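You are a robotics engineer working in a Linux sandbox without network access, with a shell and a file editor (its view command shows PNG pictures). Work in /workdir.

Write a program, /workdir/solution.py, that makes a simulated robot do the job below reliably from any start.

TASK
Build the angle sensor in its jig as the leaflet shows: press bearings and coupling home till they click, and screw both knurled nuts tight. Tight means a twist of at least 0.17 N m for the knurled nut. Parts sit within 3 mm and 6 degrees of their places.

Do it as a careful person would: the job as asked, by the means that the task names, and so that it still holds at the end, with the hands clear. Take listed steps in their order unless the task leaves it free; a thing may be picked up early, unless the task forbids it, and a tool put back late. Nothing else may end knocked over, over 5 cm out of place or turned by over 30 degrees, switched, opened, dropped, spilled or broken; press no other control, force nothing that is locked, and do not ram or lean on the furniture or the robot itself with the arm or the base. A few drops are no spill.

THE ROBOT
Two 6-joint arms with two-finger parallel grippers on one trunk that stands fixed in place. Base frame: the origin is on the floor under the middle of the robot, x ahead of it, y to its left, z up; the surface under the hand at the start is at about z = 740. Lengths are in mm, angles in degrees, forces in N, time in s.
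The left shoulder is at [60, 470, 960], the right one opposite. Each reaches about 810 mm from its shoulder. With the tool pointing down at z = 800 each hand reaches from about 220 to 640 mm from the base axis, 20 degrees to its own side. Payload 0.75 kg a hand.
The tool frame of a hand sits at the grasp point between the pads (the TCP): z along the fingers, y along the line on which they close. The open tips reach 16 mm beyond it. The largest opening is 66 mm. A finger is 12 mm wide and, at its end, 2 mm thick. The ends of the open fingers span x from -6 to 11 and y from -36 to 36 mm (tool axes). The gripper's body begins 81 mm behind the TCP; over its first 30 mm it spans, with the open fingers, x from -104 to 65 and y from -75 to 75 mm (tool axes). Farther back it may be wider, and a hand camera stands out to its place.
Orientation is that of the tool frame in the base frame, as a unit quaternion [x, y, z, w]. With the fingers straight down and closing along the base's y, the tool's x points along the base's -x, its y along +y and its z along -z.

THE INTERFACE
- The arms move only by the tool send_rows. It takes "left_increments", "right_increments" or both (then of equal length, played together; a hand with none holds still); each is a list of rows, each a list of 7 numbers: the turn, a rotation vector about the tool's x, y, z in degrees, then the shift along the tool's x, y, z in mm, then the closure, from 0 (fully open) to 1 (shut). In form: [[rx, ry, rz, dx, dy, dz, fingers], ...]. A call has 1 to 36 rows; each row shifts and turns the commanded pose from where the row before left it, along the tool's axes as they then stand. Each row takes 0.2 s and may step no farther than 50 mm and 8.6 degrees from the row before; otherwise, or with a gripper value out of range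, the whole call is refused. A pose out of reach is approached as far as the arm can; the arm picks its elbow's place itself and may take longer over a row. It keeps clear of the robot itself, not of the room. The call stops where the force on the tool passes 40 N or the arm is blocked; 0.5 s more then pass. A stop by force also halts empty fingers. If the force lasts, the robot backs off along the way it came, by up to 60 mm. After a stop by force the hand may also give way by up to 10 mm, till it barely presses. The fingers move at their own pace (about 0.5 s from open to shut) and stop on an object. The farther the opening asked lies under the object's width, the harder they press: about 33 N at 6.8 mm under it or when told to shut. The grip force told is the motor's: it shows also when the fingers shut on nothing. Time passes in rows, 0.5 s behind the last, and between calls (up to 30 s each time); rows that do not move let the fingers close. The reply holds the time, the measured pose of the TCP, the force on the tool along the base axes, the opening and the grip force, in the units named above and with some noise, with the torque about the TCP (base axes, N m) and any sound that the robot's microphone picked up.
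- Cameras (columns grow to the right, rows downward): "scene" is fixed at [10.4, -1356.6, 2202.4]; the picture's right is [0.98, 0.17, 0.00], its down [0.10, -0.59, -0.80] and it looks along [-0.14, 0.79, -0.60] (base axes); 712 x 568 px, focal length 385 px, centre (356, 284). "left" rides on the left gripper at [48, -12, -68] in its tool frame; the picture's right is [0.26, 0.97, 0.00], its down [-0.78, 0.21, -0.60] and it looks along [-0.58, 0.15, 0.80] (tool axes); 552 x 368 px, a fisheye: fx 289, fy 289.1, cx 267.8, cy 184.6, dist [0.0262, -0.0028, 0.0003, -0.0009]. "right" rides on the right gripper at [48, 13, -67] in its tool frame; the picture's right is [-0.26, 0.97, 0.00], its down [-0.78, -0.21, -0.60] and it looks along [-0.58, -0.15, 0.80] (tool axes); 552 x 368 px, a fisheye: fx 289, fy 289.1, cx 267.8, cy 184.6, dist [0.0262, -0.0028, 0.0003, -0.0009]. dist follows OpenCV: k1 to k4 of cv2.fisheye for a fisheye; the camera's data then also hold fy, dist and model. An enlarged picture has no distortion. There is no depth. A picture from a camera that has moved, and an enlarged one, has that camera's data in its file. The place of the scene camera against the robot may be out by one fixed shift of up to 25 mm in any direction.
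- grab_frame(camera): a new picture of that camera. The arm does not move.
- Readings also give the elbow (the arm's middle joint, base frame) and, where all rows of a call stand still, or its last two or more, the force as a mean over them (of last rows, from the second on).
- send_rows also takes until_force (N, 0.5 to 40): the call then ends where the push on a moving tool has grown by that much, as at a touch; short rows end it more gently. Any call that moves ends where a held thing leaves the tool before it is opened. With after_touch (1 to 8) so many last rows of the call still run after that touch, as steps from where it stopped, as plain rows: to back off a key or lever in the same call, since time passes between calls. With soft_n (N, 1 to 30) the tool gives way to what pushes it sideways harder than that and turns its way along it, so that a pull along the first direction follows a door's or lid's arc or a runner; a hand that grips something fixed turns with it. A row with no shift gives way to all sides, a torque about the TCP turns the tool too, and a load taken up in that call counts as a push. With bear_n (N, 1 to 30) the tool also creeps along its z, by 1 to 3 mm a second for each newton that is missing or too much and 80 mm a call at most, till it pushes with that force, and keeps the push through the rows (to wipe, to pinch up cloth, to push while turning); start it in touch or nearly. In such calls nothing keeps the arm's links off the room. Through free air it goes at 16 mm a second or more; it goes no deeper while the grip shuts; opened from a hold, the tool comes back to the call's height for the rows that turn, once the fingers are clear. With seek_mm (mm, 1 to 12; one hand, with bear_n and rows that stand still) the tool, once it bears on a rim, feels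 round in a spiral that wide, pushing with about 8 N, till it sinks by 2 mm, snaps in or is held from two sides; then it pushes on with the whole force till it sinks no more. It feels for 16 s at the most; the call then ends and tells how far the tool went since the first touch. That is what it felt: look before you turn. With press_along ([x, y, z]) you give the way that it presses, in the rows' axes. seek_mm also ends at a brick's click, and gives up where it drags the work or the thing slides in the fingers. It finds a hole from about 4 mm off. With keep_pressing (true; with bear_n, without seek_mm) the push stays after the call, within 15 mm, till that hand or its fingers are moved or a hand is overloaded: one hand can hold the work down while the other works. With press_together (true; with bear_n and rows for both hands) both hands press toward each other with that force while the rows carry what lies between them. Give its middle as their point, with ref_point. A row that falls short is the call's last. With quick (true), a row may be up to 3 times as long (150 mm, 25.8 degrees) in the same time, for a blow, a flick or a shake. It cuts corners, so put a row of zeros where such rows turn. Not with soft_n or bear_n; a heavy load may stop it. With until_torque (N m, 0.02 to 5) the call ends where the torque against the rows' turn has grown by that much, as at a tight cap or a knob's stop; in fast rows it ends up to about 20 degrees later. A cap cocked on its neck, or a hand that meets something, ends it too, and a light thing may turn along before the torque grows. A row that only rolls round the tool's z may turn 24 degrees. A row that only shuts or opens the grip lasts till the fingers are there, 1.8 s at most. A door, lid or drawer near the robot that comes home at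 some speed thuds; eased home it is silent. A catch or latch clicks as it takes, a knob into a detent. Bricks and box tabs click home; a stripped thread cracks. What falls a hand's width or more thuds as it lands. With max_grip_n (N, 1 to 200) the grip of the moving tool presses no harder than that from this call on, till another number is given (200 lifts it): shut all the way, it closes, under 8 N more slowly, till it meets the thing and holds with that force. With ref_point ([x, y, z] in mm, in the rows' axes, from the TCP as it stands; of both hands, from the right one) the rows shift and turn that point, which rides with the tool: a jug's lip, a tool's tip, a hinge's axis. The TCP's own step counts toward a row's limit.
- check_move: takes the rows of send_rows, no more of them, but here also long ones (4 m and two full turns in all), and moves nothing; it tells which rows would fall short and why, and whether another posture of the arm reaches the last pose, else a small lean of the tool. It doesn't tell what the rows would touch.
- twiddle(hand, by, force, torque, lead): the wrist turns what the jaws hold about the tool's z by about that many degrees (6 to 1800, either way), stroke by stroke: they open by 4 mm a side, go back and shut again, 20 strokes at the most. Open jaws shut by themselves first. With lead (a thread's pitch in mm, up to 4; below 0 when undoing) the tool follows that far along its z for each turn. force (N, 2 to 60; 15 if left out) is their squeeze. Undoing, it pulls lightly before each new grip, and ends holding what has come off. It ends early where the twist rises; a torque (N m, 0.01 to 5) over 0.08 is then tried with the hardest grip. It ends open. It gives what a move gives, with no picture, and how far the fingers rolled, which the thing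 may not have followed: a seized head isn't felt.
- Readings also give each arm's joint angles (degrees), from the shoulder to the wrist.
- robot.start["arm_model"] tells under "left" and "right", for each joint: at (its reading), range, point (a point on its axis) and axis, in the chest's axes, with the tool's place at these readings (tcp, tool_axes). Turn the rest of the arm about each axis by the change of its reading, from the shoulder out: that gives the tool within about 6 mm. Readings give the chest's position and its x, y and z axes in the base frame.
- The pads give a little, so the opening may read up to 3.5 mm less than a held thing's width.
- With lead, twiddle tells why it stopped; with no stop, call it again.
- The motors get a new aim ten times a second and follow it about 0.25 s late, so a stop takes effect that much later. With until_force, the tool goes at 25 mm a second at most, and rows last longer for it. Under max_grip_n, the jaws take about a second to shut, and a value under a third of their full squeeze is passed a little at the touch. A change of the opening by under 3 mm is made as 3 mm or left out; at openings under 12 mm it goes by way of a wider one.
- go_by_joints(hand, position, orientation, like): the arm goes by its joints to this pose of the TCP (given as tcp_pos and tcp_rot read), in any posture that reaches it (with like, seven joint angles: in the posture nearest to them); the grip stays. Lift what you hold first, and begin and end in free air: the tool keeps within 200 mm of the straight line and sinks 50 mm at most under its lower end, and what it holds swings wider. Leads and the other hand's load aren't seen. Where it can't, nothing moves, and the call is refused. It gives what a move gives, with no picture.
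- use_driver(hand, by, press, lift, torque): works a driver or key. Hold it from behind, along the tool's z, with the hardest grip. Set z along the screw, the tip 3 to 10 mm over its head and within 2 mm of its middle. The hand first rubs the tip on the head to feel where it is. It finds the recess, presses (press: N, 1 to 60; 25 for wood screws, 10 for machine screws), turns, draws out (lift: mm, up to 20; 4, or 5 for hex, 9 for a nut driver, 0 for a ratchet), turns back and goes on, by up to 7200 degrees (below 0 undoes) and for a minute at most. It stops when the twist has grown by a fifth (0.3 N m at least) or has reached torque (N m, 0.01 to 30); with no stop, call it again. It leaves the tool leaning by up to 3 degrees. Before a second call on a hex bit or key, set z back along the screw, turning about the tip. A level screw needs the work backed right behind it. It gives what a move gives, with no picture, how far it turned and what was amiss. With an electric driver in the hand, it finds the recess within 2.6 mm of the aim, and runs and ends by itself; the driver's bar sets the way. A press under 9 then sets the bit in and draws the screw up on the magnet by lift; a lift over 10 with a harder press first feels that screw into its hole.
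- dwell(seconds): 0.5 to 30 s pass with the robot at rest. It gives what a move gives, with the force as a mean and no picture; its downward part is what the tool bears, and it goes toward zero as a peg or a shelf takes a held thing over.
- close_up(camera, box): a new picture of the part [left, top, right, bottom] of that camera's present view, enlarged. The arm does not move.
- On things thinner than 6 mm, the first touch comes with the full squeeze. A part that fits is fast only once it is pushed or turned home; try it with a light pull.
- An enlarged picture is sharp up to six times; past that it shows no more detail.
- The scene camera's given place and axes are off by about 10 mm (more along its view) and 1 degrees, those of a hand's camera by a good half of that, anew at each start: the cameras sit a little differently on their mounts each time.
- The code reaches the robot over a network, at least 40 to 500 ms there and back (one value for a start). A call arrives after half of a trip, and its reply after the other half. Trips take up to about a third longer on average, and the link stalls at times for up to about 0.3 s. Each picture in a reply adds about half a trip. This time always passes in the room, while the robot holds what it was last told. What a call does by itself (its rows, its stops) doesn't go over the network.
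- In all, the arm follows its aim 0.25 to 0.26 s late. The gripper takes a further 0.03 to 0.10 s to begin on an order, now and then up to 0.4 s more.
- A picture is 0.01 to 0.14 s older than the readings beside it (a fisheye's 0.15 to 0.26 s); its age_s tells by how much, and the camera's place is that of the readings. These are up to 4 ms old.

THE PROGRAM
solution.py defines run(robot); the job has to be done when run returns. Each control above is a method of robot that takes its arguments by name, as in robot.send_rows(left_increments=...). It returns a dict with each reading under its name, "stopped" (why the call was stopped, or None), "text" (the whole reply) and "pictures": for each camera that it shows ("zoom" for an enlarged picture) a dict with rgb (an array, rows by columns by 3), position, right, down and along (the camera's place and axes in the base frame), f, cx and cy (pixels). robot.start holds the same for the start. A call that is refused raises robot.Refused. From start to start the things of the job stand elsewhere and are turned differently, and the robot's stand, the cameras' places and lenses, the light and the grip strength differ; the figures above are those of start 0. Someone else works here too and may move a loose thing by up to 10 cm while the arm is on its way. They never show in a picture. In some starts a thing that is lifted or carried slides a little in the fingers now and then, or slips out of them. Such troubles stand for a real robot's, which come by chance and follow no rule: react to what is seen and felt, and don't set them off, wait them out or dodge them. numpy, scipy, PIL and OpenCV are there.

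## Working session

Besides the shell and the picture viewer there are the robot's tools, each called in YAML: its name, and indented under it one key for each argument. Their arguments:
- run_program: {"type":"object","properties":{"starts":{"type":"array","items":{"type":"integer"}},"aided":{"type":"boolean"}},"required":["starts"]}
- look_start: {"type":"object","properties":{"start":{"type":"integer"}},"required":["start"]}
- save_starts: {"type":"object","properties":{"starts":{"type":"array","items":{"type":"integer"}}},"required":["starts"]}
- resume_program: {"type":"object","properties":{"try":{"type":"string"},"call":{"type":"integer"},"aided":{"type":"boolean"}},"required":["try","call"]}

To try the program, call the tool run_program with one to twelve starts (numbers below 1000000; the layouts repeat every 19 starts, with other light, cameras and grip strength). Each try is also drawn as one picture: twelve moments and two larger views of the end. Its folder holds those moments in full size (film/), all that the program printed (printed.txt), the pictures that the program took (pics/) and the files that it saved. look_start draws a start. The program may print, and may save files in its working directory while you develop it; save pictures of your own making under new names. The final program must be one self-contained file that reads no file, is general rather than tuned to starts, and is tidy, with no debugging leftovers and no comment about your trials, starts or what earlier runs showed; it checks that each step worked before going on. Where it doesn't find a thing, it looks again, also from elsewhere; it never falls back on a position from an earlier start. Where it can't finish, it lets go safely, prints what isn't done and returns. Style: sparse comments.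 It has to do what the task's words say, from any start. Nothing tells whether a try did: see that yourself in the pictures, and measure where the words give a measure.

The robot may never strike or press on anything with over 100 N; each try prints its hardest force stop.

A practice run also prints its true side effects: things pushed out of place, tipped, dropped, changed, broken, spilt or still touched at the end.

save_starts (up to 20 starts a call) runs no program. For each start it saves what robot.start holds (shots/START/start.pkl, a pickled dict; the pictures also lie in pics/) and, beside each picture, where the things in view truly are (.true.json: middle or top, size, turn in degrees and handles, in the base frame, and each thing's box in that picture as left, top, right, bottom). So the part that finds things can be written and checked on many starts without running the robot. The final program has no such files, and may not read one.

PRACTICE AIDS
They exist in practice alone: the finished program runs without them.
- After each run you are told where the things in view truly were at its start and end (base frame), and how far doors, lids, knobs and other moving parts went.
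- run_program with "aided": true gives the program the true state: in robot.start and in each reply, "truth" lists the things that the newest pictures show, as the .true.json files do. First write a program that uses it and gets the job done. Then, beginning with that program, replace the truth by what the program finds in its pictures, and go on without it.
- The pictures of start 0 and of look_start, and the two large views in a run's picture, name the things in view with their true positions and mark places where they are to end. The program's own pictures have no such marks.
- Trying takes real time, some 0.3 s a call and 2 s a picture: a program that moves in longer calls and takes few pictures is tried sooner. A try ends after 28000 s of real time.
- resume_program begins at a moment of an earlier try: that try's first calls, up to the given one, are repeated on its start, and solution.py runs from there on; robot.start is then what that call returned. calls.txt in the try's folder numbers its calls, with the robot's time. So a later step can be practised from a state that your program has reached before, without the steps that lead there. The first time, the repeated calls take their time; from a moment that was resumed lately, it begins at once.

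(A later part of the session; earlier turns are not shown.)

run_program:
  starts: [18,19,20,21,22,23,24,25,26,27,28,29]
  aided: true

```text
start 18: the program ran to its end; ended at 1019 s after 371 calls; force stops 0; side effects: none; picture: runs/043_start18/film.png
truly, at the start (base frame, mm): red coil middle [425.0, 251.0, 759.0], turned -64.0 degrees; blue coil middle [395.0, 312.0, 759.0], turned -64.0 degrees; red coil middle [510.0, 217.0, 759.0], turned -64.0 degrees; yellow coil middle [455.0, 190.0, 759.0], turned -64.0 degrees; blue coil middle [480.0, 278.0, 759.0], turned -64.0 degrees; sensor rotor middle [477.0, -236.0, 784.0], turned -90.0 degrees; brass collar middle [406.0, -286.0, 751.0], turned -90.0 degrees; bearing bridge middle [546.0, -307.0, 752.0], turned -90.0 degrees; white pillar middle [476.0, -336.0, 767.0], turned -90.0 degrees; white pillar middle [476.0, -391.0, 767.0], turned -90.0 degrees; knurled nut middle [406.0, -338.0, 753.0], turned -90.0 degrees; ball bearing middle [555.0, 271.0, 750.0], turned -64.0 degrees; knurled nut middle [406.0, -394.0, 753.0], turned -90.0 degrees; shaft coupling middle [407.0, -228.0, 759.0], turned -90.0 degrees; rotor parts holder middle [471.0, -306.0, 748.0], turned -90.0 degrees; stator plate middle [540.0, 0.0, 784.0], turned -90.0 degrees
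truly, at the end (base frame, mm): red coil middle [558.0, -31.0, 773.0], turned -130.0 degrees; yellow coil middle [504.0, 0.0, 773.0], turned 25.0 degrees; blue coil middle [522.0, -31.0, 773.0], turned -5.0 degrees; red coil middle [522.0, 31.0, 773.0], turned -16.0 degrees; yellow coil middle [576.0, 0.0, 773.0], turned -120.0 degrees; blue coil middle [558.0, 31.0, 773.0], turned -51.0 degrees; sensor rotor middle [448.0, -126.0, 757.0], turned 89.0 degrees; brass collar middle [406.0, -286.0, 751.0], turned -90.0 degrees; bearing bridge middle [546.0, -307.0, 752.0], turned -90.0 degrees; white pillar middle [476.0, -336.0, 767.0], turned -90.0 degrees; white pillar middle [476.0, -391.0, 767.0], turned -90.0 degrees; ball bearing middle [540.0, 0.0, 765.0], turned -16.0 degrees; knurled nut middle [406.0, -338.0, 753.0], turned -90.0 degrees; knurled nut middle [406.0, -394.0, 753.0], turned -90.0 degrees; shaft coupling middle [407.0, -228.0, 759.0], turned -90.0 degrees; rotor parts holder middle [471.0, -306.0, 748.0], turned -90.0 degrees
EXC ep(robot, j, 's%d' % (i + 1))
    ~~~~~~^^^^^^^
  File "solution.py", line 1397, in mount
    part = self.persist(hand, self.attempt, kind, at, mouths, colour)
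  File "solution.py", line 1363, in persist
    return action(hand, *args)
  File "solution.py", line 1373, in attempt
    self.find(hand, part, [pose((*at[:2], z)) for z in np.arange(at[2], mouths[0] + 2, 5)])
    ~~~~~~~~~^^^^^^^^^^^^^^^^^^^^^^^^^^^^^^^^^^^^^^^^^^^^^^^^^^^^^^^^^^^^^^^^^^^^^^^^^^^^^^
  File "solution.py", line 1102, in find
    raise Lost('the %s cannot be found' % part.kind)
<run_path>.Lost: the rotor cannot be found

calls 371 real 1417 cpu 491

start 19: the program ran to its end; ended at 1871 s after 917 calls; force stops 0; side effects: none; picture: runs/043_start19/film.png
truly, at the start (base frame, mm): red coil middle [402.0, 259.0, 759.0], turned -60.0 degrees; yellow coil middle [421.0, 349.0, 759.0], turned -60.0 degrees; blue coil middle [368.0, 318.0, 759.0], turned -60.0 degrees; red coil middle [490.0, 232.0, 759.0], turned -60.0 degrees; yellow coil middle [437.0, 201.0, 759.0], turned -60.0 degrees; blue coil middle [456.0, 291.0, 759.0], turned -60.0 degrees; sensor rotor middle [543.0, -230.0, 784.0], turned -68.0 degrees; brass collar middle [497.0, -303.0, 751.0], turned -68.0 degrees; bearing bridge middle [635.0, -268.0, 752.0], turned -68.0 degrees; white pillar middle [581.0, -323.0, 767.0], turned -68.0 degrees; white pillar middle [602.0, -373.0, 767.0], turned -68.0 degrees; ball bearing middle [491.0, 357.0, 750.0], turned -60.0 degrees; knurled nut middle [517.0, -351.0, 753.0], turned -68.0 degrees; ball bearing middle [531.0, 289.0, 750.0], turned -60.0 degrees; knurled nut middle [539.0, -403.0, 753.0], turned -68.0 degrees; shaft coupling middle [475.0, -249.0, 759.0], turned -68.0 degrees
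truly, at the end (base frame, mm): red coil middle [558.0, -30.0, 773.0], turned 26.0 degrees; yellow coil middle [505.0, 1.0, 773.0], turned 30.0 degrees; blue coil middle [522.0, -30.0, 773.0], turned -158.0 degrees; red coil middle [523.0, 32.0, 773.0], turned -6.0 degrees; blue coil middle [558.0, 32.0, 773.0], turned -46.0 degrees; sensor rotor middle [540.0, 1.0, 797.0], turned 10.0 degrees; bearing bridge middle [540.0, 1.0, 808.0], turned -89.0 degrees; white pillar middle [540.0, 64.0, 781.0], turned -1.0 degrees; white pillar middle [540.0, -64.0, 781.0], turned 114.0 degrees; knurled nut middle [540.0, 64.0, 817.0], turned 5.0 degrees; ball bearing middle [540.0, 1.0, 815.0], turned -56.0 degrees; knurled nut middle [540.0, -64.0, 817.0], turned -96.0 degrees; shaft coupling middle [274.0, -186.0, 753.0], turned -54.0 degrees; coil holder middle [452.0, 289.0, 743.0], turned -60.0 degrees; rotor parts holder middle [565.0, -297.0, 748.0], turned -68.0 degrees; stator plate middle [540.0, 0.0, 784.0], turned -90.0 degrees
EXC Traceback (most recent call last):
  File "solution.py", line 858, in run
    try: main(R)
         ~~~~^^^
  File "solution.py", line 1557, in run
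    go(robot, j)
    ~~^^^^^^^^^^
  File "solution.py", line 889, in go
    action(*args); keep(robot, j, 's%d' % (i + 1))
    ~~~~~~^^^^^^^
  File "solution.py", line 1397, in mount
    part = self.persist(hand, self.attempt, kind, at, mouths, colour)
  File "solution.py", line 1366, in persist
    raise Lost('it went wrong too often')
<run_path>.Lost: it went wrong too often

calls 917 real 2672 cpu 334

start 20: the program ran to its end; ended at 1124 s after 627 calls; force stops 0; side effects: rs nut1 is still touched; picture: runs/043_start20/film.png
truly, at the start (base frame, mm): red coil middle [403.0, 236.0, 759.0], turned -88.0 degrees; yellow coil middle [463.0, 306.0, 759.0], turned -88.0 degrees; blue coil middle [401.0, 304.0, 759.0], turned -88.0 degrees; red coil middle [467.0, 170.0, 759.0], turned -88.0 degrees; yellow coil middle [405.0, 168.0, 759.0], turned -88.0 degrees; blue coil middle [465.0, 238.0, 759.0], turned -88.0 degrees; sensor rotor middle [519.0, -235.0, 784.0], turned -88.0 degrees; brass collar middle [451.0, -288.0, 751.0], turned -88.0 degrees; bearing bridge middle [591.0, -302.0, 752.0], turned -88.0 degrees; white pillar middle [523.0, -335.0, 767.0], turned -88.0 degrees; white pillar middle [525.0, -390.0, 767.0], turned -88.0 degrees; ball bearing middle [527.0, 280.0, 750.0], turned -88.0 degrees; knurled nut middle [453.0, -339.0, 753.0], turned -88.0 degrees; ball bearing middle [530.0, 200.0, 750.0], turned -88.0 degrees; knurled nut middle [455.0, -395.0, 753.0], turned -88.0 degrees; shaft coupling middle [448.0, -230.0, 759.0], turned -88.0 degrees
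truly, at the end (base frame, mm): red coil middle [558.0, -31.0, 773.0], turned -16.0 degrees; yellow coil middle [504.0, 1.0, 773.0], turned 22.0 degrees; blue coil middle [523.0, -31.0, 773.0], turned 5.0 degrees; red coil middle [523.0, 32.0, 773.0], turned -24.0 degrees; blue coil middle [559.0, 31.0, 773.0], turned 170.0 degrees; sensor rotor middle [540.0, 0.0, 797.0], turned 79.0 degrees; bearing bridge middle [540.0, 1.0, 808.0], turned -90.0 degrees; white pillar middle [540.0, -64.0, 781.0], turned 162.0 degrees; white pillar middle [540.0, 64.0, 781.0], turned -115.0 degrees; ball bearing middle [540.0, 0.0, 765.0], turned -155.0 degrees; knurled nut middle [452.0, -339.0, 753.0], turned -88.0 degrees; ball bearing middle [540.0, 1.0, 815.0], turned -149.0 degrees; knurled nut middle [347.0, -295.0, 896.0], turned 107.0 degrees; shaft coupling middle [448.0, -229.0, 759.0], turned -88.0 degrees; coil holder middle [461.0, 238.0, 743.0], turned -88.0 degrees; rotor parts holder middle [516.0, -305.0, 748.0], turned -88.0 degrees
EXC y: main(R)
         ~~~~^^^
  File "solution.py", line 1557, in run
    go(robot, j)
    ~~^^^^^^^^^^
  File "solution.py", line 889, in go
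    action(*args); keep(robot, j, 's%d' % (i + 1))
    ~~~~~~^^^^^^^
  File "solution.py", line 1431, in fit_nut
    _, nut = self.mount('nut', (*stud, 55.6), [59.3])
             ~~~~~~~~~~^^^^^^^^^^^^^^^^^^^^^^^^^^^^^^
  File "solution.py", line 1397, in mount
    part = self.persist(hand, self.attempt, kind, at, mouths, colour)
  File "solution.py", line 1366, in persist
    raise Lost('it went wrong too often')
<run_path>.Lost: it went wrong too often

calls 627 real 1423 cpu 175

start 21: the program ran to its end; ended at 1453 s after 606 calls; force stops 0; side effects: none; picture: runs/043_start21/film.png
truly, at the start (base frame, mm): red coil middle [522.0, 279.0, 759.0], turned -87.0 degrees; yellow coil middle [581.0, 350.0, 759.0], turned -87.0 degrees; blue coil middle [519.0, 347.0, 759.0], turned -87.0 degrees; red coil middle [588.0, 214.0, 759.0], turned -87.0 degrees; yellow coil middle [526.0, 211.0, 759.0], turned -87.0 degrees; blue coil middle [584.0, 282.0, 759.0], turned -87.0 degrees; sensor rotor middle [485.0, -217.0, 784.0], turned -76.0 degrees; brass collar middle [430.0, -283.0, 751.0], turned -76.0 degrees; bearing bridge middle [570.0, -268.0, 752.0], turned -76.0 degrees; white pillar middle [510.0, -314.0, 767.0], turned -76.0 degrees; white pillar middle [523.0, -368.0, 767.0], turned -76.0 degrees; ball bearing middle [646.0, 325.0, 750.0], turned -87.0 degrees; knurled nut middle [442.0, -333.0, 753.0], turned -76.0 degrees; ball bearing middle [650.0, 246.0, 750.0], turned -87.0 degrees; knurled nut middle [456.0, -387.0, 753.0], turned -76.0 degrees; shaft coupling middle [416.0, -226.0, 759.0], turned -76.0 degrees
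truly, at the end (base frame, mm): red coil middle [559.0, -31.0, 773.0], turned -140.0 degrees; yellow coil middle [505.0, 1.0, 773.0], turned -147.0 degrees; blue coil middle [522.0, -31.0, 773.0], turned -62.0 degrees; red coil middle [522.0, 32.0, 773.0], turned -65.0 degrees; yellow coil middle [576.0, 0.0, 773.0], turned -139.0 degrees; blue coil middle [559.0, 31.0, 773.0], turned 175.0 degrees; sensor rotor middle [540.0, 0.0, 797.0], turned 148.0 degrees; brass collar middle [540.0, 0.0, 796.0], turned -140.0 degrees; bearing bridge middle [574.0, -159.0, 757.0], turned -81.0 degrees; white pillar middle [541.0, -64.0, 781.0], turned -163.0 degrees; white pillar middle [541.0, 64.0, 781.0], turned -106.0 degrees; ball bearing middle [540.0, 0.0, 765.0], turned -128.0 degrees; knurled nut middle [442.0, -333.0, 753.0], turned -76.0 degrees; ball bearing middle [650.0, 245.0, 750.0], turned -87.0 degrees; knurled nut middle [456.0, -387.0, 753.0], turned -76.0 degrees; shaft coupling middle [415.0, -226.0, 759.0], turned -76.0 degrees
EXC p(robot, j, 's%d' % (i + 1))
    ~~~~~~^^^^^^^
  File "solution.py", line 1397, in mount
    part = self.persist(hand, self.attempt, kind, at, mouths, colour)
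  File "solution.py", line 1363, in persist
    return action(hand, *args)
  File "solution.py", line 1373, in attempt
    self.find(hand, part, [pose((*at[:2], z)) for z in np.arange(at[2], mouths[0] + 2, 5)])
    ~~~~~~~~~^^^^^^^^^^^^^^^^^^^^^^^^^^^^^^^^^^^^^^^^^^^^^^^^^^^^^^^^^^^^^^^^^^^^^^^^^^^^^^
  File "solution.py", line 1102, in find
    raise Lost('the %s cannot be found' % part.kind)
<run_path>.Lost: the bridge cannot be found

calls 606 real 1839 cpu 536

start 22: the program ran to its end; ended at 1456 s after 867 calls; force stops 0; side effects: none; picture: runs/043_start22/film.png
truly, at the start (base frame, mm): red coil middle [553.0, 330.0, 759.0], turned -123.0 degrees; yellow coil middle [642.0, 353.0, 759.0], turned -123.0 degrees; red coil middle [568.0, 239.0, 759.0], turned -123.0 degrees; yellow coil middle [516.0, 273.0, 759.0], turned -123.0 degrees; blue coil middle [605.0, 296.0, 759.0], turned -123.0 degrees; sensor rotor middle [503.0, -208.0, 784.0], turned -90.0 degrees; brass collar middle [433.0, -257.0, 751.0], turned -90.0 degrees; bearing bridge middle [572.0, -278.0, 752.0], turned -90.0 degrees; white pillar middle [502.0, -308.0, 767.0], turned -90.0 degrees; white pillar middle [502.0, -363.0, 767.0], turned -90.0 degrees; ball bearing middle [681.0, 295.0, 750.0], turned -123.0 degrees; knurled nut middle [432.0, -309.0, 753.0], turned -90.0 degrees; ball bearing middle [637.0, 228.0, 750.0], turned -123.0 degrees; knurled nut middle [432.0, -365.0, 753.0], turned -90.0 degrees; shaft coupling middle [433.0, -199.0, 759.0], turned -90.0 degrees; rotor parts holder middle [497.0, -277.0, 748.0], turned -90.0 degrees
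truly, at the end (base frame, mm): red coil middle [558.0, -31.0, 773.0], turned -84.0 degrees; yellow coil middle [505.0, 0.0, 773.0], turned -165.0 degrees; blue coil middle [523.0, -31.0, 773.0], turned 150.0 degrees; red coil middle [523.0, 32.0, 773.0], turned -89.0 degrees; blue coil middle [559.0, 32.0, 773.0], turned 135.0 degrees; sensor rotor middle [541.0, 0.0, 797.0], turned -31.0 degrees; bearing bridge middle [540.0, 0.0, 808.0], turned -90.0 degrees; white pillar middle [540.0, -63.0, 781.0], turned -5.0 degrees; white pillar middle [541.0, 64.0, 781.0], turned 103.0 degrees; ball bearing middle [540.0, 0.0, 815.0], turned -162.0 degrees; knurled nut middle [540.0, -64.0, 817.0], turned 22.0 degrees; knurled nut middle [540.0, 64.0, 817.0], turned -132.0 degrees; shaft coupling middle [541.0, 1.0, 835.0], turned -35.0 degrees; rotor parts holder middle [498.0, -277.0, 748.0], turned -90.0 degrees; coil holder middle [602.0, 298.0, 743.0], turned -123.0 degrees; stator plate middle [540.0, 0.0, 784.0], turned -90.0 degrees
calls 867 real 2288 cpu 78

start 23: the program ran to its end; ended at 1427 s after 862 calls; force stops 0; side effects: none; picture: runs/043_start23/film.png
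truly, at the start (base frame, mm): red coil middle [568.0, 269.0, 759.0], turned -78.0 degrees; yellow coil middle [615.0, 348.0, 759.0], turned -78.0 degrees; blue coil middle [554.0, 335.0, 759.0], turned -78.0 degrees; red coil middle [642.0, 214.0, 759.0], turned -78.0 degrees; yellow coil middle [581.0, 202.0, 759.0], turned -78.0 degrees; blue coil middle [628.0, 281.0, 759.0], turned -78.0 degrees; sensor rotor middle [595.0, -228.0, 784.0], turned -114.0 degrees; brass collar middle [511.0, -246.0, 751.0], turned -114.0 degrees; bearing bridge middle [631.0, -321.0, 752.0], turned -114.0 degrees; white pillar middle [555.0, -320.0, 767.0], turned -114.0 degrees; white pillar middle [532.0, -370.0, 767.0], turned -114.0 degrees; ball bearing middle [683.0, 333.0, 750.0], turned -78.0 degrees; knurled nut middle [490.0, -293.0, 753.0], turned -114.0 degrees; ball bearing middle [699.0, 255.0, 750.0], turned -78.0 degrees; knurled nut middle [467.0, -344.0, 753.0], turned -114.0 degrees; shaft coupling middle [534.0, -193.0, 759.0], turned -114.0 degrees
truly, at the end (base frame, mm): red coil middle [558.0, -31.0, 773.0], turned -130.0 degrees; blue coil middle [522.0, -31.0, 773.0], turned -156.0 degrees; red coil middle [522.0, 31.0, 773.0], turned -92.0 degrees; yellow coil middle [504.0, 0.0, 773.0], turned -28.0 degrees; blue coil middle [558.0, 31.0, 773.0], turned -176.0 degrees; sensor rotor middle [540.0, 0.0, 797.0], turned -110.0 degrees; bearing bridge middle [540.0, 1.0, 808.0], turned -89.0 degrees; white pillar middle [540.0, -63.0, 781.0], turned -147.0 degrees; white pillar middle [541.0, 64.0, 781.0], turned 178.0 degrees; ball bearing middle [540.0, 0.0, 765.0], turned -96.0 degrees; knurled nut middle [540.0, -64.0, 817.0], turned -81.0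 degrees; ball bearing middle [540.0, 1.0, 815.0], turned -104.0 degrees; knurled nut middle [540.0, 64.0, 817.0], turned -41.0 degrees; shaft coupling middle [540.0, 0.0, 835.0], turned -67.0 degrees; rotor parts holder middle [562.0, -290.0, 748.0], turned -114.0 degrees; coil holder middle [624.0, 280.0, 743.0], turned -78.0 degrees
calls 862 real 2331 cpu 94

start 24: the program ran to its end; ended at 245 s after 118 calls; force stops 0; side effects: none; picture: runs/043_start24/film.png
truly, at the start (base frame, mm): red coil middle [564.0, 271.0, 759.0], turned -72.0 degrees; yellow coil middle [601.0, 355.0, 759.0], turned -72.0 degrees; blue coil middle [542.0, 336.0, 759.0], turned -72.0 degrees; red coil middle [644.0, 226.0, 759.0], turned -72.0 degrees; yellow coil middle [585.0, 207.0, 759.0], turned -72.0 degrees; blue coil middle [623.0, 290.0, 759.0], turned -72.0 degrees; sensor rotor middle [527.0, -212.0, 784.0], turned -105.0 degrees; brass collar middle [446.0, -242.0, 751.0], turned -105.0 degrees; bearing bridge middle [576.0, -298.0, 752.0], turned -105.0 degrees; white pillar middle [500.0, -309.0, 767.0], turned -105.0 degrees; white pillar middle [486.0, -362.0, 767.0], turned -105.0 degrees; ball bearing middle [671.0, 348.0, 750.0], turned -72.0 degrees; knurled nut middle [432.0, -292.0, 753.0], turned -105.0 degrees; ball bearing middle [696.0, 272.0, 750.0], turned -72.0 degrees; knurled nut middle [418.0, -346.0, 753.0], turned -105.0 degrees; shaft coupling middle [461.0, -186.0, 759.0], turned -105.0 degrees
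truly, at the end (base frame, mm): yellow coil middle [601.0, 355.0, 759.0], turned -72.0 degrees; sensor rotor middle [527.0, -212.0, 784.0], turned -105.0 degrees; brass collar middle [446.0, -242.0, 751.0], turned -105.0 degrees; bearing bridge middle [576.0, -298.0, 752.0], turned -105.0 degrees; white pillar middle [500.0, -309.0, 767.0], turned -105.0 degrees; white pillar middle [486.0, -362.0, 767.0], turned -105.0 degrees; knurled nut middle [432.0, -292.0, 753.0], turned -105.0 degrees; knurled nut middle [418.0, -346.0, 753.0], turned -105.0 degrees; shaft coupling middle [461.0, -186.0, 759.0], turned -105.0 degrees; rotor parts holder middle [503.0, -278.0, 748.0], turned -105.0 degrees; coil holder middle [619.0, 289.0, 743.0], turned -72.0 degrees; stator plate middle [540.0, 0.0, 784.0], turned -90.0 degrees
EXC 
    hand, part = self.mount('bearing', (0, 0, home + 1), mouths)
                 ~~~~~~~~~~^^^^^^^^^^^^^^^^^^^^^^^^^^^^^^^^^^^^^
  File "solution.py", line 1397, in mount
    part = self.persist(hand, self.attempt, kind, at, mouths, colour)
  File "solution.py", line 1363, in persist
    return action(hand, *args)
  File "solution.py", line 1383, in attempt
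    self.turn_over(hand, part, colour)
    ~~~~~~~~~~~~~~^^^^^^^^^^^^^^^^^^^^
  File "solution.py", line 1183, in turn_over
    raise Lost('there is no way to take the %s' % part.kind)
<run_path>.Lost: there is no way to take the bearing

calls 118 real 262 cpu 58

start 25: the program ran to its end; ended at 479 s after 242 calls; force stops 0; side effects: none; picture: runs/043_start25/film.png
truly, at the start (base frame, mm): red coil middle [485.0, 265.0, 759.0], turned -103.0 degrees; yellow coil middle [561.0, 316.0, 759.0], turned -103.0 degrees; blue coil middle [501.0, 331.0, 759.0], turned -103.0 degrees; red coil middle [530.0, 184.0, 759.0], turned -103.0 degrees; yellow coil middle [469.0, 198.0, 759.0], turned -103.0 degrees; blue coil middle [545.0, 250.0, 759.0], turned -103.0 degrees; sensor rotor middle [617.0, -213.0, 784.0], turned -103.0 degrees; brass collar middle [538.0, -245.0, 751.0], turned -103.0 degrees; bearing bridge middle [669.0, -297.0, 752.0], turned -103.0 degrees; white pillar middle [594.0, -310.0, 767.0], turned -103.0 degrees; white pillar middle [582.0, -363.0, 767.0], turned -103.0 degrees; ball bearing middle [617.0, 274.0, 750.0], turned -103.0 degrees; knurled nut middle [526.0, -296.0, 753.0], turned -103.0 degrees; ball bearing middle [598.0, 196.0, 750.0], turned -103.0 degrees; knurled nut middle [513.0, -350.0, 753.0], turned -103.0 degrees; shaft coupling middle [551.0, -189.0, 759.0], turned -103.0 degrees
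truly, at the end (base frame, mm): red coil middle [558.0, -31.0, 773.0], turned -54.0 degrees; yellow coil middle [561.0, 316.0, 759.0], turned -103.0 degrees; blue coil middle [521.0, -30.0, 773.0], turned -70.0 degrees; red coil middle [530.0, 184.0, 759.0], turned -103.0 degrees; yellow coil middle [576.0, 0.0, 773.0], turned -160.0 degrees; blue coil middle [563.0, 113.0, 757.0], turned -133.0 degrees; sensor rotor middle [617.0, -213.0, 784.0], turned -103.0 degrees; brass collar middle [538.0, -245.0, 751.0], turned -103.0 degrees; bearing bridge middle [669.0, -297.0, 752.0], turned -103.0 degrees; white pillar middle [594.0, -310.0, 767.0], turned -103.0 degrees; white pillar middle [582.0, -363.0, 767.0], turned -103.0 degrees; ball bearing middle [540.0, 0.0, 765.0], turned -83.0 degrees; knurled nut middle [526.0, -296.0, 753.0], turned -103.0 degrees; ball bearing middle [598.0, 196.0, 750.0], turned -103.0 degrees; knurled nut middle [513.0, -350.0, 753.0], turned -103.0 degrees; shaft coupling middle [551.0, -189.0, 759.0], turned -103.0 degrees
EXC eep(robot, j, 's%d' % (i + 1))
    ~~~~~~^^^^^^^
  File "solution.py", line 1397, in mount
    part = self.persist(hand, self.attempt, kind, at, mouths, colour)
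  File "solution.py", line 1363, in persist
    return action(hand, *args)
  File "solution.py", line 1373, in attempt
    self.find(hand, part, [pose((*at[:2], z)) for z in np.arange(at[2], mouths[0] + 2, 5)])
    ~~~~~~~~~^^^^^^^^^^^^^^^^^^^^^^^^^^^^^^^^^^^^^^^^^^^^^^^^^^^^^^^^^^^^^^^^^^^^^^^^^^^^^^
  File "solution.py", line 1102, in find
    raise Lost('the %s cannot be found' % part.kind)
<run_path>.Lost: the coil cannot be found

calls 242 real 564 cpu 77

start 26: the program ran to its end; ended at 2454 s after 1197 calls; force stops 2, the hardest at 40 N; side effects: none; picture: runs/043_start26/film.png
truly, at the start (base frame, mm): red coil middle [540.0, 289.0, 759.0], turned -69.0 degrees; yellow coil middle [574.0, 375.0, 759.0], turned -69.0 degrees; blue coil middle [516.0, 352.0, 759.0], turned -69.0 degrees; red coil middle [623.0, 248.0, 759.0], turned -69.0 degrees; yellow coil middle [565.0, 226.0, 759.0], turned -69.0 degrees; blue coil middle [598.0, 311.0, 759.0], turned -69.0 degrees; sensor rotor middle [485.0, -206.0, 784.0], turned -73.0 degrees; brass collar middle [433.0, -275.0, 751.0], turned -73.0 degrees; bearing bridge middle [573.0, -252.0, 752.0], turned -73.0 degrees; white pillar middle [515.0, -302.0, 767.0], turned -73.0 degrees; white pillar middle [531.0, -354.0, 767.0], turned -73.0 degrees; ball bearing middle [643.0, 372.0, 750.0], turned -69.0 degrees; knurled nut middle [449.0, -324.0, 753.0], turned -73.0 degrees; ball bearing middle [672.0, 297.0, 750.0], turned -69.0 degrees; knurled nut middle [465.0, -378.0, 753.0], turned -73.0 degrees; shaft coupling middle [416.0, -219.0, 759.0], turned -73.0 degrees
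truly, at the end (base frame, mm): red coil middle [559.0, -31.0, 773.0], turned -143.0 degrees; yellow coil middle [577.0, 0.0, 773.0], turned -60.0 degrees; blue coil middle [523.0, -30.0, 773.0], turned 34.0 degrees; red coil middle [523.0, 32.0, 773.0], turned -51.0 degrees; yellow coil middle [505.0, 0.0, 773.0], turned -17.0 degrees; blue coil middle [559.0, 32.0, 773.0], turned -170.0 degrees; sensor rotor middle [541.0, 0.0, 797.0], turned 0.0 degrees; bearing bridge middle [541.0, 0.0, 808.0], turned -89.0 degrees; white pillar middle [540.0, -63.0, 781.0], turned 121.0 degrees; white pillar middle [541.0, 65.0, 781.0], turned -78.0 degrees; knurled nut middle [541.0, -63.0, 817.0], turned -21.0 degrees; ball bearing middle [541.0, 0.0, 815.0], turned -133.0 degrees; knurled nut middle [540.0, 64.0, 817.0], turned 3.0 degrees; stator plate middle [540.0, 0.0, 784.0], turned -90.0 degrees; rotor parts holder middle [501.0, -274.0, 748.0], turned -73.0 degrees; coil holder middle [594.0, 310.0, 743.0], turned -69.0 degrees
EXC ll last):
  File "solution.py", line 858, in run
    try: main(R)
         ~~~~^^^
  File "solution.py", line 1557, in run
    go(robot, j)
    ~~^^^^^^^^^^
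  File "solution.py", line 889, in go
    action(*args); keep(robot, j, 's%d' % (i + 1))
    ~~~~~~^^^^^^^
  File "solution.py", line 1434, in fit_nut
    self.persist(hand, self.screw, nut, 50)
    ~~~~~~~~~~~~^^^^^^^^^^^^^^^^^^^^^^^^^^^
  File "solution.py", line 1363, in persist
    return action(hand, *args)
  File "solution.py", line 1509, in screw
    raise Lost('a nut would not get tight')
<run_path>.Lost: a nut would not get tight

calls 1197 real 4011 cpu 107

start 27: the program ran to its end; ended at 822 s after 454 calls; force stops 1, the hardest at 43 N; side effects: none; picture: runs/043_start27/film.png
truly, at the start (base frame, mm): red coil middle [409.0, 304.0, 759.0], turned -103.0 degrees; blue coil middle [424.0, 370.0, 759.0], turned -103.0 degrees; red coil middle [454.0, 224.0, 759.0], turned -103.0 degrees; yellow coil middle [394.0, 237.0, 759.0], turned -103.0 degrees; sensor rotor middle [596.0, -246.0, 784.0], turned -92.0 degrees; brass collar middle [524.0, -293.0, 751.0], turned -92.0 degrees; bearing bridge middle [663.0, -318.0, 752.0], turned -92.0 degrees; white pillar middle [592.0, -345.0, 767.0], turned -92.0 degrees; white pillar middle [590.0, -400.0, 767.0], turned -92.0 degrees; knurled nut middle [522.0, -345.0, 753.0], turned -92.0 degrees; ball bearing middle [523.0, 237.0, 750.0], turned -103.0 degrees; knurled nut middle [520.0, -401.0, 753.0], turned -92.0 degrees; shaft coupling middle [526.0, -235.0, 759.0], turned -92.0 degrees; stator plate middle [540.0, 0.0, 784.0], turned -90.0 degrees; rotor parts holder middle [588.0, -315.0, 748.0], turned -92.0 degrees; coil holder middle [466.0, 291.0, 743.0], turned -103.0 degrees
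truly, at the end (base frame, mm): red coil middle [558.0, -31.0, 773.0], turned -168.0 degrees; yellow coil middle [504.0, 0.0, 773.0], turned -31.0 degrees; blue coil middle [521.0, -31.0, 773.0], turned -26.0 degrees; red coil middle [521.0, 31.0, 773.0], turned -30.0 degrees; yellow coil middle [576.0, 0.0, 773.0], turned -15.0 degrees; blue coil middle [558.0, 32.0, 773.0], turned -95.0 degrees; sensor rotor middle [540.0, 0.0, 797.0], turned -108.0 degrees; brass collar middle [539.0, 0.0, 796.0], turned -45.0 degrees; bearing bridge middle [663.0, -319.0, 752.0], turned -92.0 degrees; white pillar middle [583.0, -227.0, 767.0], turned -97.0 degrees; white pillar middle [540.0, 64.0, 781.0], turned 122.0 degrees; ball bearing middle [540.0, 0.0, 765.0], turned -175.0 degrees; knurled nut middle [521.0, -345.0, 753.0], turned -92.0 degrees; knurled nut middle [519.0, -401.0, 753.0], turned -92.0 degrees; shaft coupling middle [526.0, -235.0, 759.0], turned -92.0 degrees; stator plate middle [540.0, 0.0, 784.0], turned -90.0 degrees
EXC bot, j)
    ~~^^^^^^^^^^
  File "solution.py", line 889, in go
    action(*args); keep(robot, j, 's%d' % (i + 1))
    ~~~~~~^^^^^^^
  File "solution.py", line 1397, in mount
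    part = self.persist(hand, self.attempt, kind, at, mouths, colour)
  File "solution.py", line 1363, in persist
    return action(hand, *args)
  File "solution.py", line 1383, in attempt
    self.turn_over(hand, part, colour)
    ~~~~~~~~~~~~~~^^^^^^^^^^^^^^^^^^^^
  File "solution.py", line 1183, in turn_over
    raise Lost('there is no way to take the %s' % part.kind)
<run_path>.Lost: there is no way to take the pillar

calls 454 real 921 cpu 84

start 28: the program ran to its end; ended at 745 s after 498 calls; force stops 0; side effects: rs spacer0 is still touched; rs spacer0 does not stay where it was left; picture: runs/043_start28/film.png
truly, at the start (base frame, mm): red coil middle [449.0, 269.0, 759.0], turned -100.0 degrees; yellow coil middle [522.0, 325.0, 759.0], turned -100.0 degrees; blue coil middle [461.0, 336.0, 759.0], turned -100.0 degrees; red coil middle [498.0, 191.0, 759.0], turned -100.0 degrees; yellow coil middle [437.0, 202.0, 759.0], turned -100.0 degrees; blue coil middle [510.0, 258.0, 759.0], turned -100.0 degrees; sensor rotor middle [610.0, -222.0, 784.0], turned -80.0 degrees; brass collar middle [549.0, -284.0, 751.0], turned -80.0 degrees; bearing bridge middle [691.0, -279.0, 752.0], turned -80.0 degrees; white pillar middle [627.0, -321.0, 767.0], turned -80.0 degrees; white pillar middle [636.0, -375.0, 767.0], turned -80.0 degrees; knurled nut middle [558.0, -335.0, 753.0], turned -80.0 degrees; ball bearing middle [566.0, 207.0, 750.0], turned -100.0 degrees; knurled nut middle [568.0, -390.0, 753.0], turned -80.0 degrees; shaft coupling middle [540.0, -226.0, 759.0], turned -80.0 degrees; stator plate middle [540.0, 0.0, 784.0], turned -90.0 degrees
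truly, at the end (base frame, mm): red coil middle [572.0, -68.0, 780.0], turned -77.0 degrees; yellow coil middle [549.0, -10.0, 775.0], turned -84.0 degrees; blue coil middle [544.0, -46.0, 777.0], turned -94.0 degrees; red coil middle [583.0, 4.0, 777.0], turned -90.0 degrees; yellow coil middle [605.0, -54.0, 781.0], turned -74.0 degrees; blue coil middle [611.0, -19.0, 780.0], turned -139.0 degrees; sensor rotor middle [576.0, -31.0, 802.0], turned -36.0 degrees; brass collar middle [576.0, -31.0, 801.0], turned -149.0 degrees; bearing bridge middle [689.0, -280.0, 752.0], turned -80.0 degrees; white pillar middle [540.0, -65.0, 858.0], turned -102.0 degrees; white pillar middle [617.0, 19.0, 786.0], turned -142.0 degrees; ball bearing middle [578.0, -33.0, 770.0], turned 169.0 degrees; knurled nut middle [557.0, -336.0, 753.0], turned -80.0 degrees; ball bearing middle [566.0, 207.0, 750.0], turned -100.0 degrees; knurled nut middle [567.0, -391.0, 753.0], turned -80.0 degrees; shaft coupling middle [538.0, -227.0, 759.0], turned -80.0 degrees
EXC Traceback (most recent call last):
  File "solution.py", line 858, in run
    try: main(R)
         ~~~~^^^
  File "solution.py", line 1557, in run
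    go(robot, j)
    ~~^^^^^^^^^^
  File "solution.py", line 889, in go
    action(*args); keep(robot, j, 's%d' % (i + 1))
    ~~~~~~^^^^^^^
  File "solution.py", line 1397, in mount
    part = self.persist(hand, self.attempt, kind, at, mouths, colour)
  File "solution.py", line 1366, in persist
    raise Lost('it went wrong too often')
<run_path>.Lost: it went wrong too often

calls 498 real 993 cpu 65

start 29: the program ran to its end; ended at 2080 s after 947 calls; force stops 0; side effects: none; picture: runs/043_start29/film.png
truly, at the start (base frame, mm): red coil middle [414.0, 261.0, 759.0], turned -101.0 degrees; yellow coil middle [488.0, 317.0, 759.0], turned -101.0 degrees; blue coil middle [427.0, 328.0, 759.0], turned -101.0 degrees; red coil middle [462.0, 183.0, 759.0], turned -101.0 degrees; yellow coil middle [401.0, 195.0, 759.0], turned -101.0 degrees; blue coil middle [475.0, 250.0, 759.0], turned -101.0 degrees; sensor rotor middle [509.0, -234.0, 784.0], turned -99.0 degrees; brass collar middle [432.0, -273.0, 751.0], turned -99.0 degrees; bearing bridge middle [567.0, -314.0, 752.0], turned -99.0 degrees; white pillar middle [493.0, -333.0, 767.0], turned -99.0 degrees; white pillar middle [485.0, -387.0, 767.0], turned -99.0 degrees; ball bearing middle [545.0, 277.0, 750.0], turned -101.0 degrees; knurled nut middle [424.0, -324.0, 753.0], turned -99.0 degrees; ball bearing middle [530.0, 199.0, 750.0], turned -101.0 degrees; knurled nut middle [415.0, -379.0, 753.0], turned -99.0 degrees; shaft coupling middle [441.0, -215.0, 759.0], turned -99.0 degrees
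truly, at the end (base frame, mm): red coil middle [559.0, -31.0, 773.0], turned -45.0 degrees; yellow coil middle [505.0, 1.0, 773.0], turned -39.0 degrees; blue coil middle [523.0, -30.0, 773.0], turned -30.0 degrees; red coil middle [523.0, 32.0, 773.0], turned -128.0 degrees; yellow coil middle [577.0, 1.0, 773.0], turned -24.0 degrees; blue coil middle [559.0, 32.0, 773.0], turned -96.0 degrees; sensor rotor middle [541.0, 1.0, 797.0], turned -6.0 degrees; brass collar middle [541.0, 1.0, 796.0], turned 76.0 degrees; bearing bridge middle [541.0, 1.0, 808.0], turned -90.0 degrees; white pillar middle [540.0, -63.0, 781.0], turned 13.0 degrees; white pillar middle [541.0, 65.0, 781.0], turned -45.0 degrees; ball bearing middle [541.0, 1.0, 765.0], turned -60.0 degrees; knurled nut middle [541.0, -63.0, 817.0], turned 80.0 degrees; ball bearing middle [541.0, 1.0, 815.0], turned -170.0 degrees; knurled nut middle [540.0, 65.0, 817.0], turned -146.0 degrees; shaft coupling middle [441.0, -216.0, 759.0], turned -99.0 degrees
EXC ll last):
  File "solution.py", line 858, in run
    try: main(R)
         ~~~~^^^
  File "solution.py", line 1557, in run
    go(robot, j)
    ~~^^^^^^^^^^
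  File "solution.py", line 889, in go
    action(*args); keep(robot, j, 's%d' % (i + 1))
    ~~~~~~^^^^^^^
  File "solution.py", line 1434, in fit_nut
    self.persist(hand, self.screw, nut, 50)
    ~~~~~~~~~~~~^^^^^^^^^^^^^^^^^^^^^^^^^^^
  File "solution.py", line 1363, in persist
    return action(hand, *args)
  File "solution.py", line 1509, in screw
    raise Lost('a nut would not get tight')
<run_path>.Lost: a nut would not get tight

calls 947 real 3245 cpu 133
```

```bash
cd /workdir; for s in 18 19 20 21 22 23 24 25 26 27 28 29; do echo "--- $s"; grep -h 'Once more\|SABOTAGE\|TWIST\|ALL DONE' runs/043_start$s/out.txt | cut -c1-90 | uniq -c | head -22; done
```

```text
--- 18
      1 SABOTAGE rotor 6 [ 499.21 -193.92  916.64]
      1 Once more, since sabotage
--- 19
      1 SABOTAGE rotor 10 [546.17 -82.41 914.73]
      1 Once more, since sabotage
      1 SABOTAGE collar 23 [ 554.75 -103.25  885.  ]
      1 Once more, since sabotage
      1 SABOTAGE pillar 2 [ 579.82 -319.89  872.11]
      1 Once more, since sabotage
      1 Once more, since the pillar is not on its seat
      1 SABOTAGE pillar 5 [ 605.72 -322.3   896.  ]
      1 Once more, since sabotage
      1 Once more, since the nut is not where it was
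      1   TWIST 0.32 -0.01 [np.float64(0.3), np.float64(0.33)] 50.24715851652775
      1 SABOTAGE nut 7 [ 555.76 -332.71  885.  ]
      1 Once more, since sabotage
      1   TWIST 0.4 0.03 [np.float64(0.36), np.float64(0.31)] 49.97749521444575
      1 SABOTAGE coupling 19 [508.19 -91.39 885.  ]
      1 Once more, since sabotage
      1 Once more, since the coupling is not where it was
     10 Once more, since the arm fell short
--- 20
      1 Once more, since the coil is not where it was
      1 SABOTAGE rotor 16 [524.02 -49.11 914.76]
      1 Once more, since sabotage
      1 SABOTAGE pillar 13 [ 535.48 -122.78  894.93]
      1 Once more, since sabotage
      1 SABOTAGE nut 15 [ 527.61 -123.56  885.  ]
      1 Once more, since sabotage
      1 Once more, since the nut has to be taken anew
      1 Once more, since the nut is not where it was
      9 Once more, since the arm fell short
--- 21
      1 SABOTAGE rotor 27 [506.74 -16.19 914.61]
      1 Once more, since sabotage
      1 SABOTAGE collar 5 [ 428.09 -269.06  885.  ]
      1 Once more, since sabotage
      1 SABOTAGE pillar 3 [ 515.86 -357.94  894.22]
      1 Once more, since sabotage
      1 SABOTAGE pillar 3 [ 504.6  -296.23  894.58]
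      1 Once more, since sabotage
      1 SABOTAGE bridge 10 [ 561.1  -116.88  885.  ]
      1 Once more, since sabotage
--- 22
      1 SABOTAGE coil 2 [544.83 332.03 861.7 ]
      1 Once more, since sabotage
      1 SABOTAGE rotor 2 [ 498.08 -198.6   893.34]
      1 Once more, since sabotage
      1 SABOTAGE pillar 6 [ 522.44 -321.41  893.8 ]
      1 Once more, since sabotage
      1   TWIST 0.22 0.01 [np.float64(0.16), np.float64(0.21)] 50.14802939294259
      1   TWIST 0.42 0.03 [np.float64(0.06), np.float64(0.1)] 50.109865271822514
      1   TWIST 0.39 0.03 [np.float64(0.12), np.float64(0.08)] 50.096201895087916
      1   TWIST 0.39 0.02 [np.float64(0.1), np.float64(0.11)] 50.030133620125866
      1   TWIST 0.44 0.01 [np.float64(0.14), np.float64(0.09)] 50.071022796118086
      1   TWIST 0.4 0.0 [np.float64(0.34), np.float64(0.26)] 50.15582334465296
      1 SABOTAGE coupling 5 [ 435.8 -177.   885. ]
      1 Once more, since sabotage
      1 ALL DONE 1455.7
--- 23
      1 SABOTAGE rotor 8 [ 582.2  -122.82  915.61]
      1 Once more, since sabotage
      1 SABOTAGE collar 3 [ 511.39 -247.22  864.37]
      1 Once more, since sabotage
      1 SABOTAGE pillar 6 [ 555.5  -292.27  894.51]
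      1 Once more, since sabotage
      1 SABOTAGE bridge 2 [ 628.87 -323.13  844.8 ]
      1 Once more, since sabotage
      1 SABOTAGE bearing 4 [692.55 251.71 885.  ]
      1 Once more, since sabotage
      1   TWIST 0.39 0.04 [np.float64(0.13), np.float64(0.12)] 50.29217416385404
      1   TWIST 0.39 0.03 [np.float64(0.16), np.float64(0.17)] 50.17697627836105
      1   TWIST 0.37 0.02 [np.float64(0.0), np.float64(0.16)] 49.9580042375743
      1 SABOTAGE coupling 6 [ 541.96 -160.88  885.  ]
      1 Once more, since sabotage
      1 ALL DONE 1427.5
--- 24
      1 SABOTAGE bearing 5 [670.66 306.92 885.27]
      1 Once more, since sabotage
      1 Once more, since stopped in row 12 (left hand): the held thing left the tool; the commande
      3 Once more, since the bearing is not where it was
--- 25
      1 SABOTAGE coil 8 [573.81 106.26 885.  ]
      1 Once more, since sabotage
--- 26
      1 Once more, since the coil is not where it was
      1 SABOTAGE coil 12 [563.03 169.86 885.  ]
      1 Once more, since sabotage
      1 SABOTAGE collar 20 [ 534.24 -122.52  885.  ]
      1 Once more, since sabotage
      1 SABOTAGE pillar 3 [ 536.41 -352.33  893.71]
      1 Once more, since sabotage
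      8 Once more, since the plate does not look as it should
      1 Once more, since stopped in row 14 (right hand): the force on the tool passed its limit at
      1 SABOTAGE pillar 24 [ 527.59 -108.46  893.79]
      1 Once more, since sabotage
      1 SABOTAGE bridge 5 [ 578.83 -234.24  885.  ]
      1 Once more, since sabotage
      1 SABOTAGE nut 16 [ 541.27 -114.67  885.  ]
      1 Once more, since sabotage
      1   TWIST 0.21 0.03 [np.float64(0.32), np.float64(0.3)] 49.845066556972256
      1 SABOTAGE nut 10 [ 502.77 -207.27  885.  ]
      1 Once more, since sabotage
      1 Once more, since stopped in row 2 (right hand): the force on the tool passed its limit at 
      1 Once more, since stopped in row 6 (right hand): the held thing left the tool; the commande
--- 27
      1 Once more, since the coil is not where it was
      1 SABOTAGE rotor 8 [ 590.73 -156.66  916.21]
      1 Once more, since sabotage
      1 SABOTAGE collar 4 [ 528.45 -290.32  885.  ]
      1 Once more, since sabotage
      1 SABOTAGE pillar 8 [ 622.66 -291.58  894.19]
      1 Once more, since sabotage
      1 SABOTAGE pillar 8 [ 592.1  -199.92  894.95]
      1 Once more, since sabotage
      1 Once more, since stopped in row 3 (right hand): the force on the tool passed its limit at 
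      1 Once more, since a part has slipped out of the fingers
--- 28
      1 Once more, since the bearing is not where it was
      1 SABOTAGE coil 5 [468.39 256.67 885.  ]
      1 Once more, since sabotage
      1 SABOTAGE rotor 3 [ 600.98 -225.29  915.6 ]
      1 Once more, since sabotage
     12 Once more, since the plate does not look as it should
--- 29
      1 Once more, since the coil is not where it was
      1 SABOTAGE coil 12 [518.61 170.19 885.  ]
      1 Once more, since sabotage
      1 SABOTAGE collar 12 [514.17 -91.68 885.  ]
      1 Once more, since sabotage
      1 Once more, since the collar has slid in the fingers
      1 Once more, since the collar has to be taken anew
      1 SABOTAGE pillar 8 [ 527.92 -331.59  894.12]
      1 Once more, since sabotage
      1 SABOTAGE pillar 5 [ 506.59 -305.07  895.69]
      1 Once more, since sabotage
      1 SABOTAGE nut 2 [ 417.2  -390.11  844.88]
      1 Once more, since sabotage
      1   TWIST 0.36 0.03 [np.float64(0.28), np.float64(0.32)] 50.024136647555565
      1 SABOTAGE nut 10 [ 453.43 -268.65  885.  ]
      1 Once more, since sabotage
      1 Once more, since the nut is not on its seat
```

```bash
cd /workdir && awk '/SABOTAGE nut 10/{f=1} f' runs/043_start29/out.txt | grep -v 'sight\|see share\|option' | cut -c1-200 | head -70; ls runs/043_start29
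```

```text
SABOTAGE nut 10 [ 453.43 -268.65  885.  ]
Once more, since sabotage
TROUBLE [('nut', 'missing')] 1360.2 [ 463.27 -249.22  885.04] 0.0 [('knurled nut', [410.0, -237.0, 753.0], 180, 137.0), ('knurled nut', [540.0, 64.0, 817.0], 0, -147.0)]
CHECKPOINT t723 call 723
found nut 0 False 726
found nut 0.575958030264663 (array([ 413.86, -241.23,  745.49]), array([-0.07, -0.09,  0.99])) 729
plan nut 13.11 [ 413.86 -241.23  745.49] [ 0.05  0.71 -0.7 ]
  down t 1391.7 miss [ 0.19  0.53 -0.74 -0.13  0.01 -0.09] F [-2.9 -1.   2.3] gap 39.5 0.0  []
  shut t 1393.2 miss [ 0.61  0.79 -0.55  0.05 -0.16 -0.06] F [0.5  0.11 0.32] gap 23.4 28.3  []
  load share 0.54 [ 0.26  1.07  0.04  0.95 -0.63 -0.  ] [0.23 0.66 0.32 0.71 0.88 2.  ]
  seat merit 9.33
  load share 0.53 [-0.06  0.48 -0.16  0.58  0.29  0.01] [0.24 0.67 0.34 0.75 0.91 2.  ]
  load share 0.46 [ 0.07  0.13 -0.04  0.08 -0.1  -0.  ] [0.27 0.7  0.39 0.88 1.04 2.  ]
  hover [ 0.51  0.29 64.85] 1418.9
  lower to 55.6 extra 0.0 [-0.75 -0.26 52.17] F [0.9 0.7 0.8]
INSPECT nut 0.30 [ 0.01 -0.55 -0.43 -1.16  0.37 -0.  ] [([540.0, -64.0, 817.0], 180)]
Once more, since the nut is not on its seat
TROUBLE [('nut', 'missing')] 1427.1 [540.89 -67.97 859.71] 30.4 [('knurled nut', [540.0, -64.0, 817.0], 180, 57.0), ('knurled nut', [540.0, 64.0, 817.0], 0, -147.0)]
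CHECKPOINT t759 call 759
found nut 0.37301336735468965 (array([545.31, -67.91, 815.71]), array([0.02, 0.  , 1.  ])) 762
found nut 0.375074047383781 (array([545.53, -67.73, 815.61]), array([ 0.01, -0.01,  1.  ])) 765
found nut 0.4760866688318069 (array([545.  , -68.  , 815.37]), array([0.03, 0.04, 1.  ])) 768
found nut 0.3710219875183778 (array([545.38, -67.77, 815.71]), array([0.01, 0.  , 1.  ])) 771
found nut 0.44985541001885443 (array([545.76, -68.04, 816.08]), array([-0.03, -0.02,  1.  ])) 774
found nut 0.3786010637497547 (array([545.37, -67.93, 816.13]), array([ 0., -0.,  1.])) 777
found nut 0.3344898383747495 (array([546.46, -67.68, 815.85]), array([-0.05, -0.03,  1.  ])) 780
found nut 0.41365553925100373 (array([545.3 , -67.93, 815.96]), array([0.02, 0.  , 1.  ])) 783
CHECKPOINT nut0 call 783
arc 35 [-20 -15 -10  -5   0   5  10  15  20  25  30  35  40  45  50  55  60  65  70  75  80  85  90  95 100]
  nut z 55.6 55.74136938065283
  nut z 55.74136938065283 55.126815139755195
  leg 0 -20 z 55.13 [ 0.07 -0.1   0.1 ] 13.7
  leg 1 -20 z 54.79 [ 0.05 -0.11  0.06] 13.0
  leg 2 -20 z 54.46 [ 0.02 -0.1   0.11] 13.7
  nut z 54.12681513975519 54.114584751843836
  leg 3 -20 z 54.11 [-0.02 -0.05  0.11] 12.8
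  leg 4 -20 z 53.78 [ 0.08 -0.1   0.11] 23.2
  leg 5 -20 z 53.45 [ 0.05 -0.06  0.06] 23.2
  nut z 53.11458475184383 53.00471557395838
  leg 6 -20 z 53.00 [ 0.11 -0.14  0.06] 23.2
  leg 7 -20 z 52.67 [ 0.04 -0.1   0.08] 23.2
  leg 8 -20 z 52.34 [ 0.04 -0.08  0.09] 23.4
  nut z 52.00471557395837 52.32034396028848
  leg 9 -20 z 52.32 [ 0.1  -0.14  0.08] 23.3
  leg 10 -20 z 51.99 [ 0.09 -0.05  0.07] 23.2
  leg 11 -20 z 51.65 [ 0.1  -0.11  0.08] 23.3
  nut z 51.320343960288476 52.11565126738208
  leg 12 -20 z 52.12 [ 0.06 -0.11  0.08] 23.3
  leg 13 -20 z 51.78 [ 0.08 -0.11  0.09] 23.2
  leg 14 -20 z 51.45 [ 0.08 -0.07  0.08] 23.2
  nut z 51.11565126738207 52.401900074520995
  leg 15 -20 z 52.40 [ 0.05 -0.08  0.08] 23.2
  leg 16 -20 z 52.07 [ 0.1  -0.15  0.09] 22.9
  leg 17 -20 z 51.74 [ 0.08 -0.08  0.08] 23.2
  nut z 51.40190007452099 52.565178524596604
  leg 18 -20 z 52.57 [ 0.07 -0.07  0.08] 23.2
  leg 19 -20 z 52.23 [-0.02 -0.1   0.09] 23.0
  leg 20 -20 z 51.90 [ 0.02 -0.12  0.05] 23.2
  nut z 51.5651785245966 52.79017869295512
  leg 21 -20 z 52.79 [ 0.06 -0.04  0.08] 23.0
  leg 22 -20 z 52.46 [ 0.01 -0.11  0.07] 23.0
  leg 23 -20 z 52.12 [ 0.01 -0.1   0.06] 23.0
  nut z 51.790178692955116 52.57138952622279
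  leg 24 -20 z 52.57 [ 0.04 -0.11  0.08] 23.2
  leg 25 -20 z 52.24 [ 0.1  -0.06  0.09] 23.2
  leg 26 -20 z 51.90 [-0.02 -0.04  0.11] 23.2
  nut z 51.57138952622278 52.092596690459686
  leg 27 -20 z 52.09 [ 0.09 -0.05  0.05] 23.3
  leg 28 -20 z 51.76 [ 0.04 -0.08  0.06] 23.3
  leg 29 -20 z 51.43 [ 0.02 -0.08  0.11] 23.2
calls.txt
ck_nut0.pkl
ck_nut1.pkl
ck_s0.pkl
ck_s1.pkl
ck_s10.pkl
ck_s11.pkl
ck_s12.pkl
ck_s13.pkl
ck_s14.pkl
ck_s2.pkl
ck_s3.pkl
ck_s4.pkl
ck_s5.pkl
ck_s6.pkl
ck_s7.pkl
ck_s8.pkl
ck_s9.pkl
ck_t207.pkl
ck_t224.pkl
ck_t296.pkl
ck_t367.pkl
ck_t374.pkl
ck_t414.pkl
ck_t466.pkl
ck_t589.pkl
ck_t723.pkl
ck_t759.pkl
film
film.png
log.pkl
out.txt
pics
printed.txt
solution.py
```

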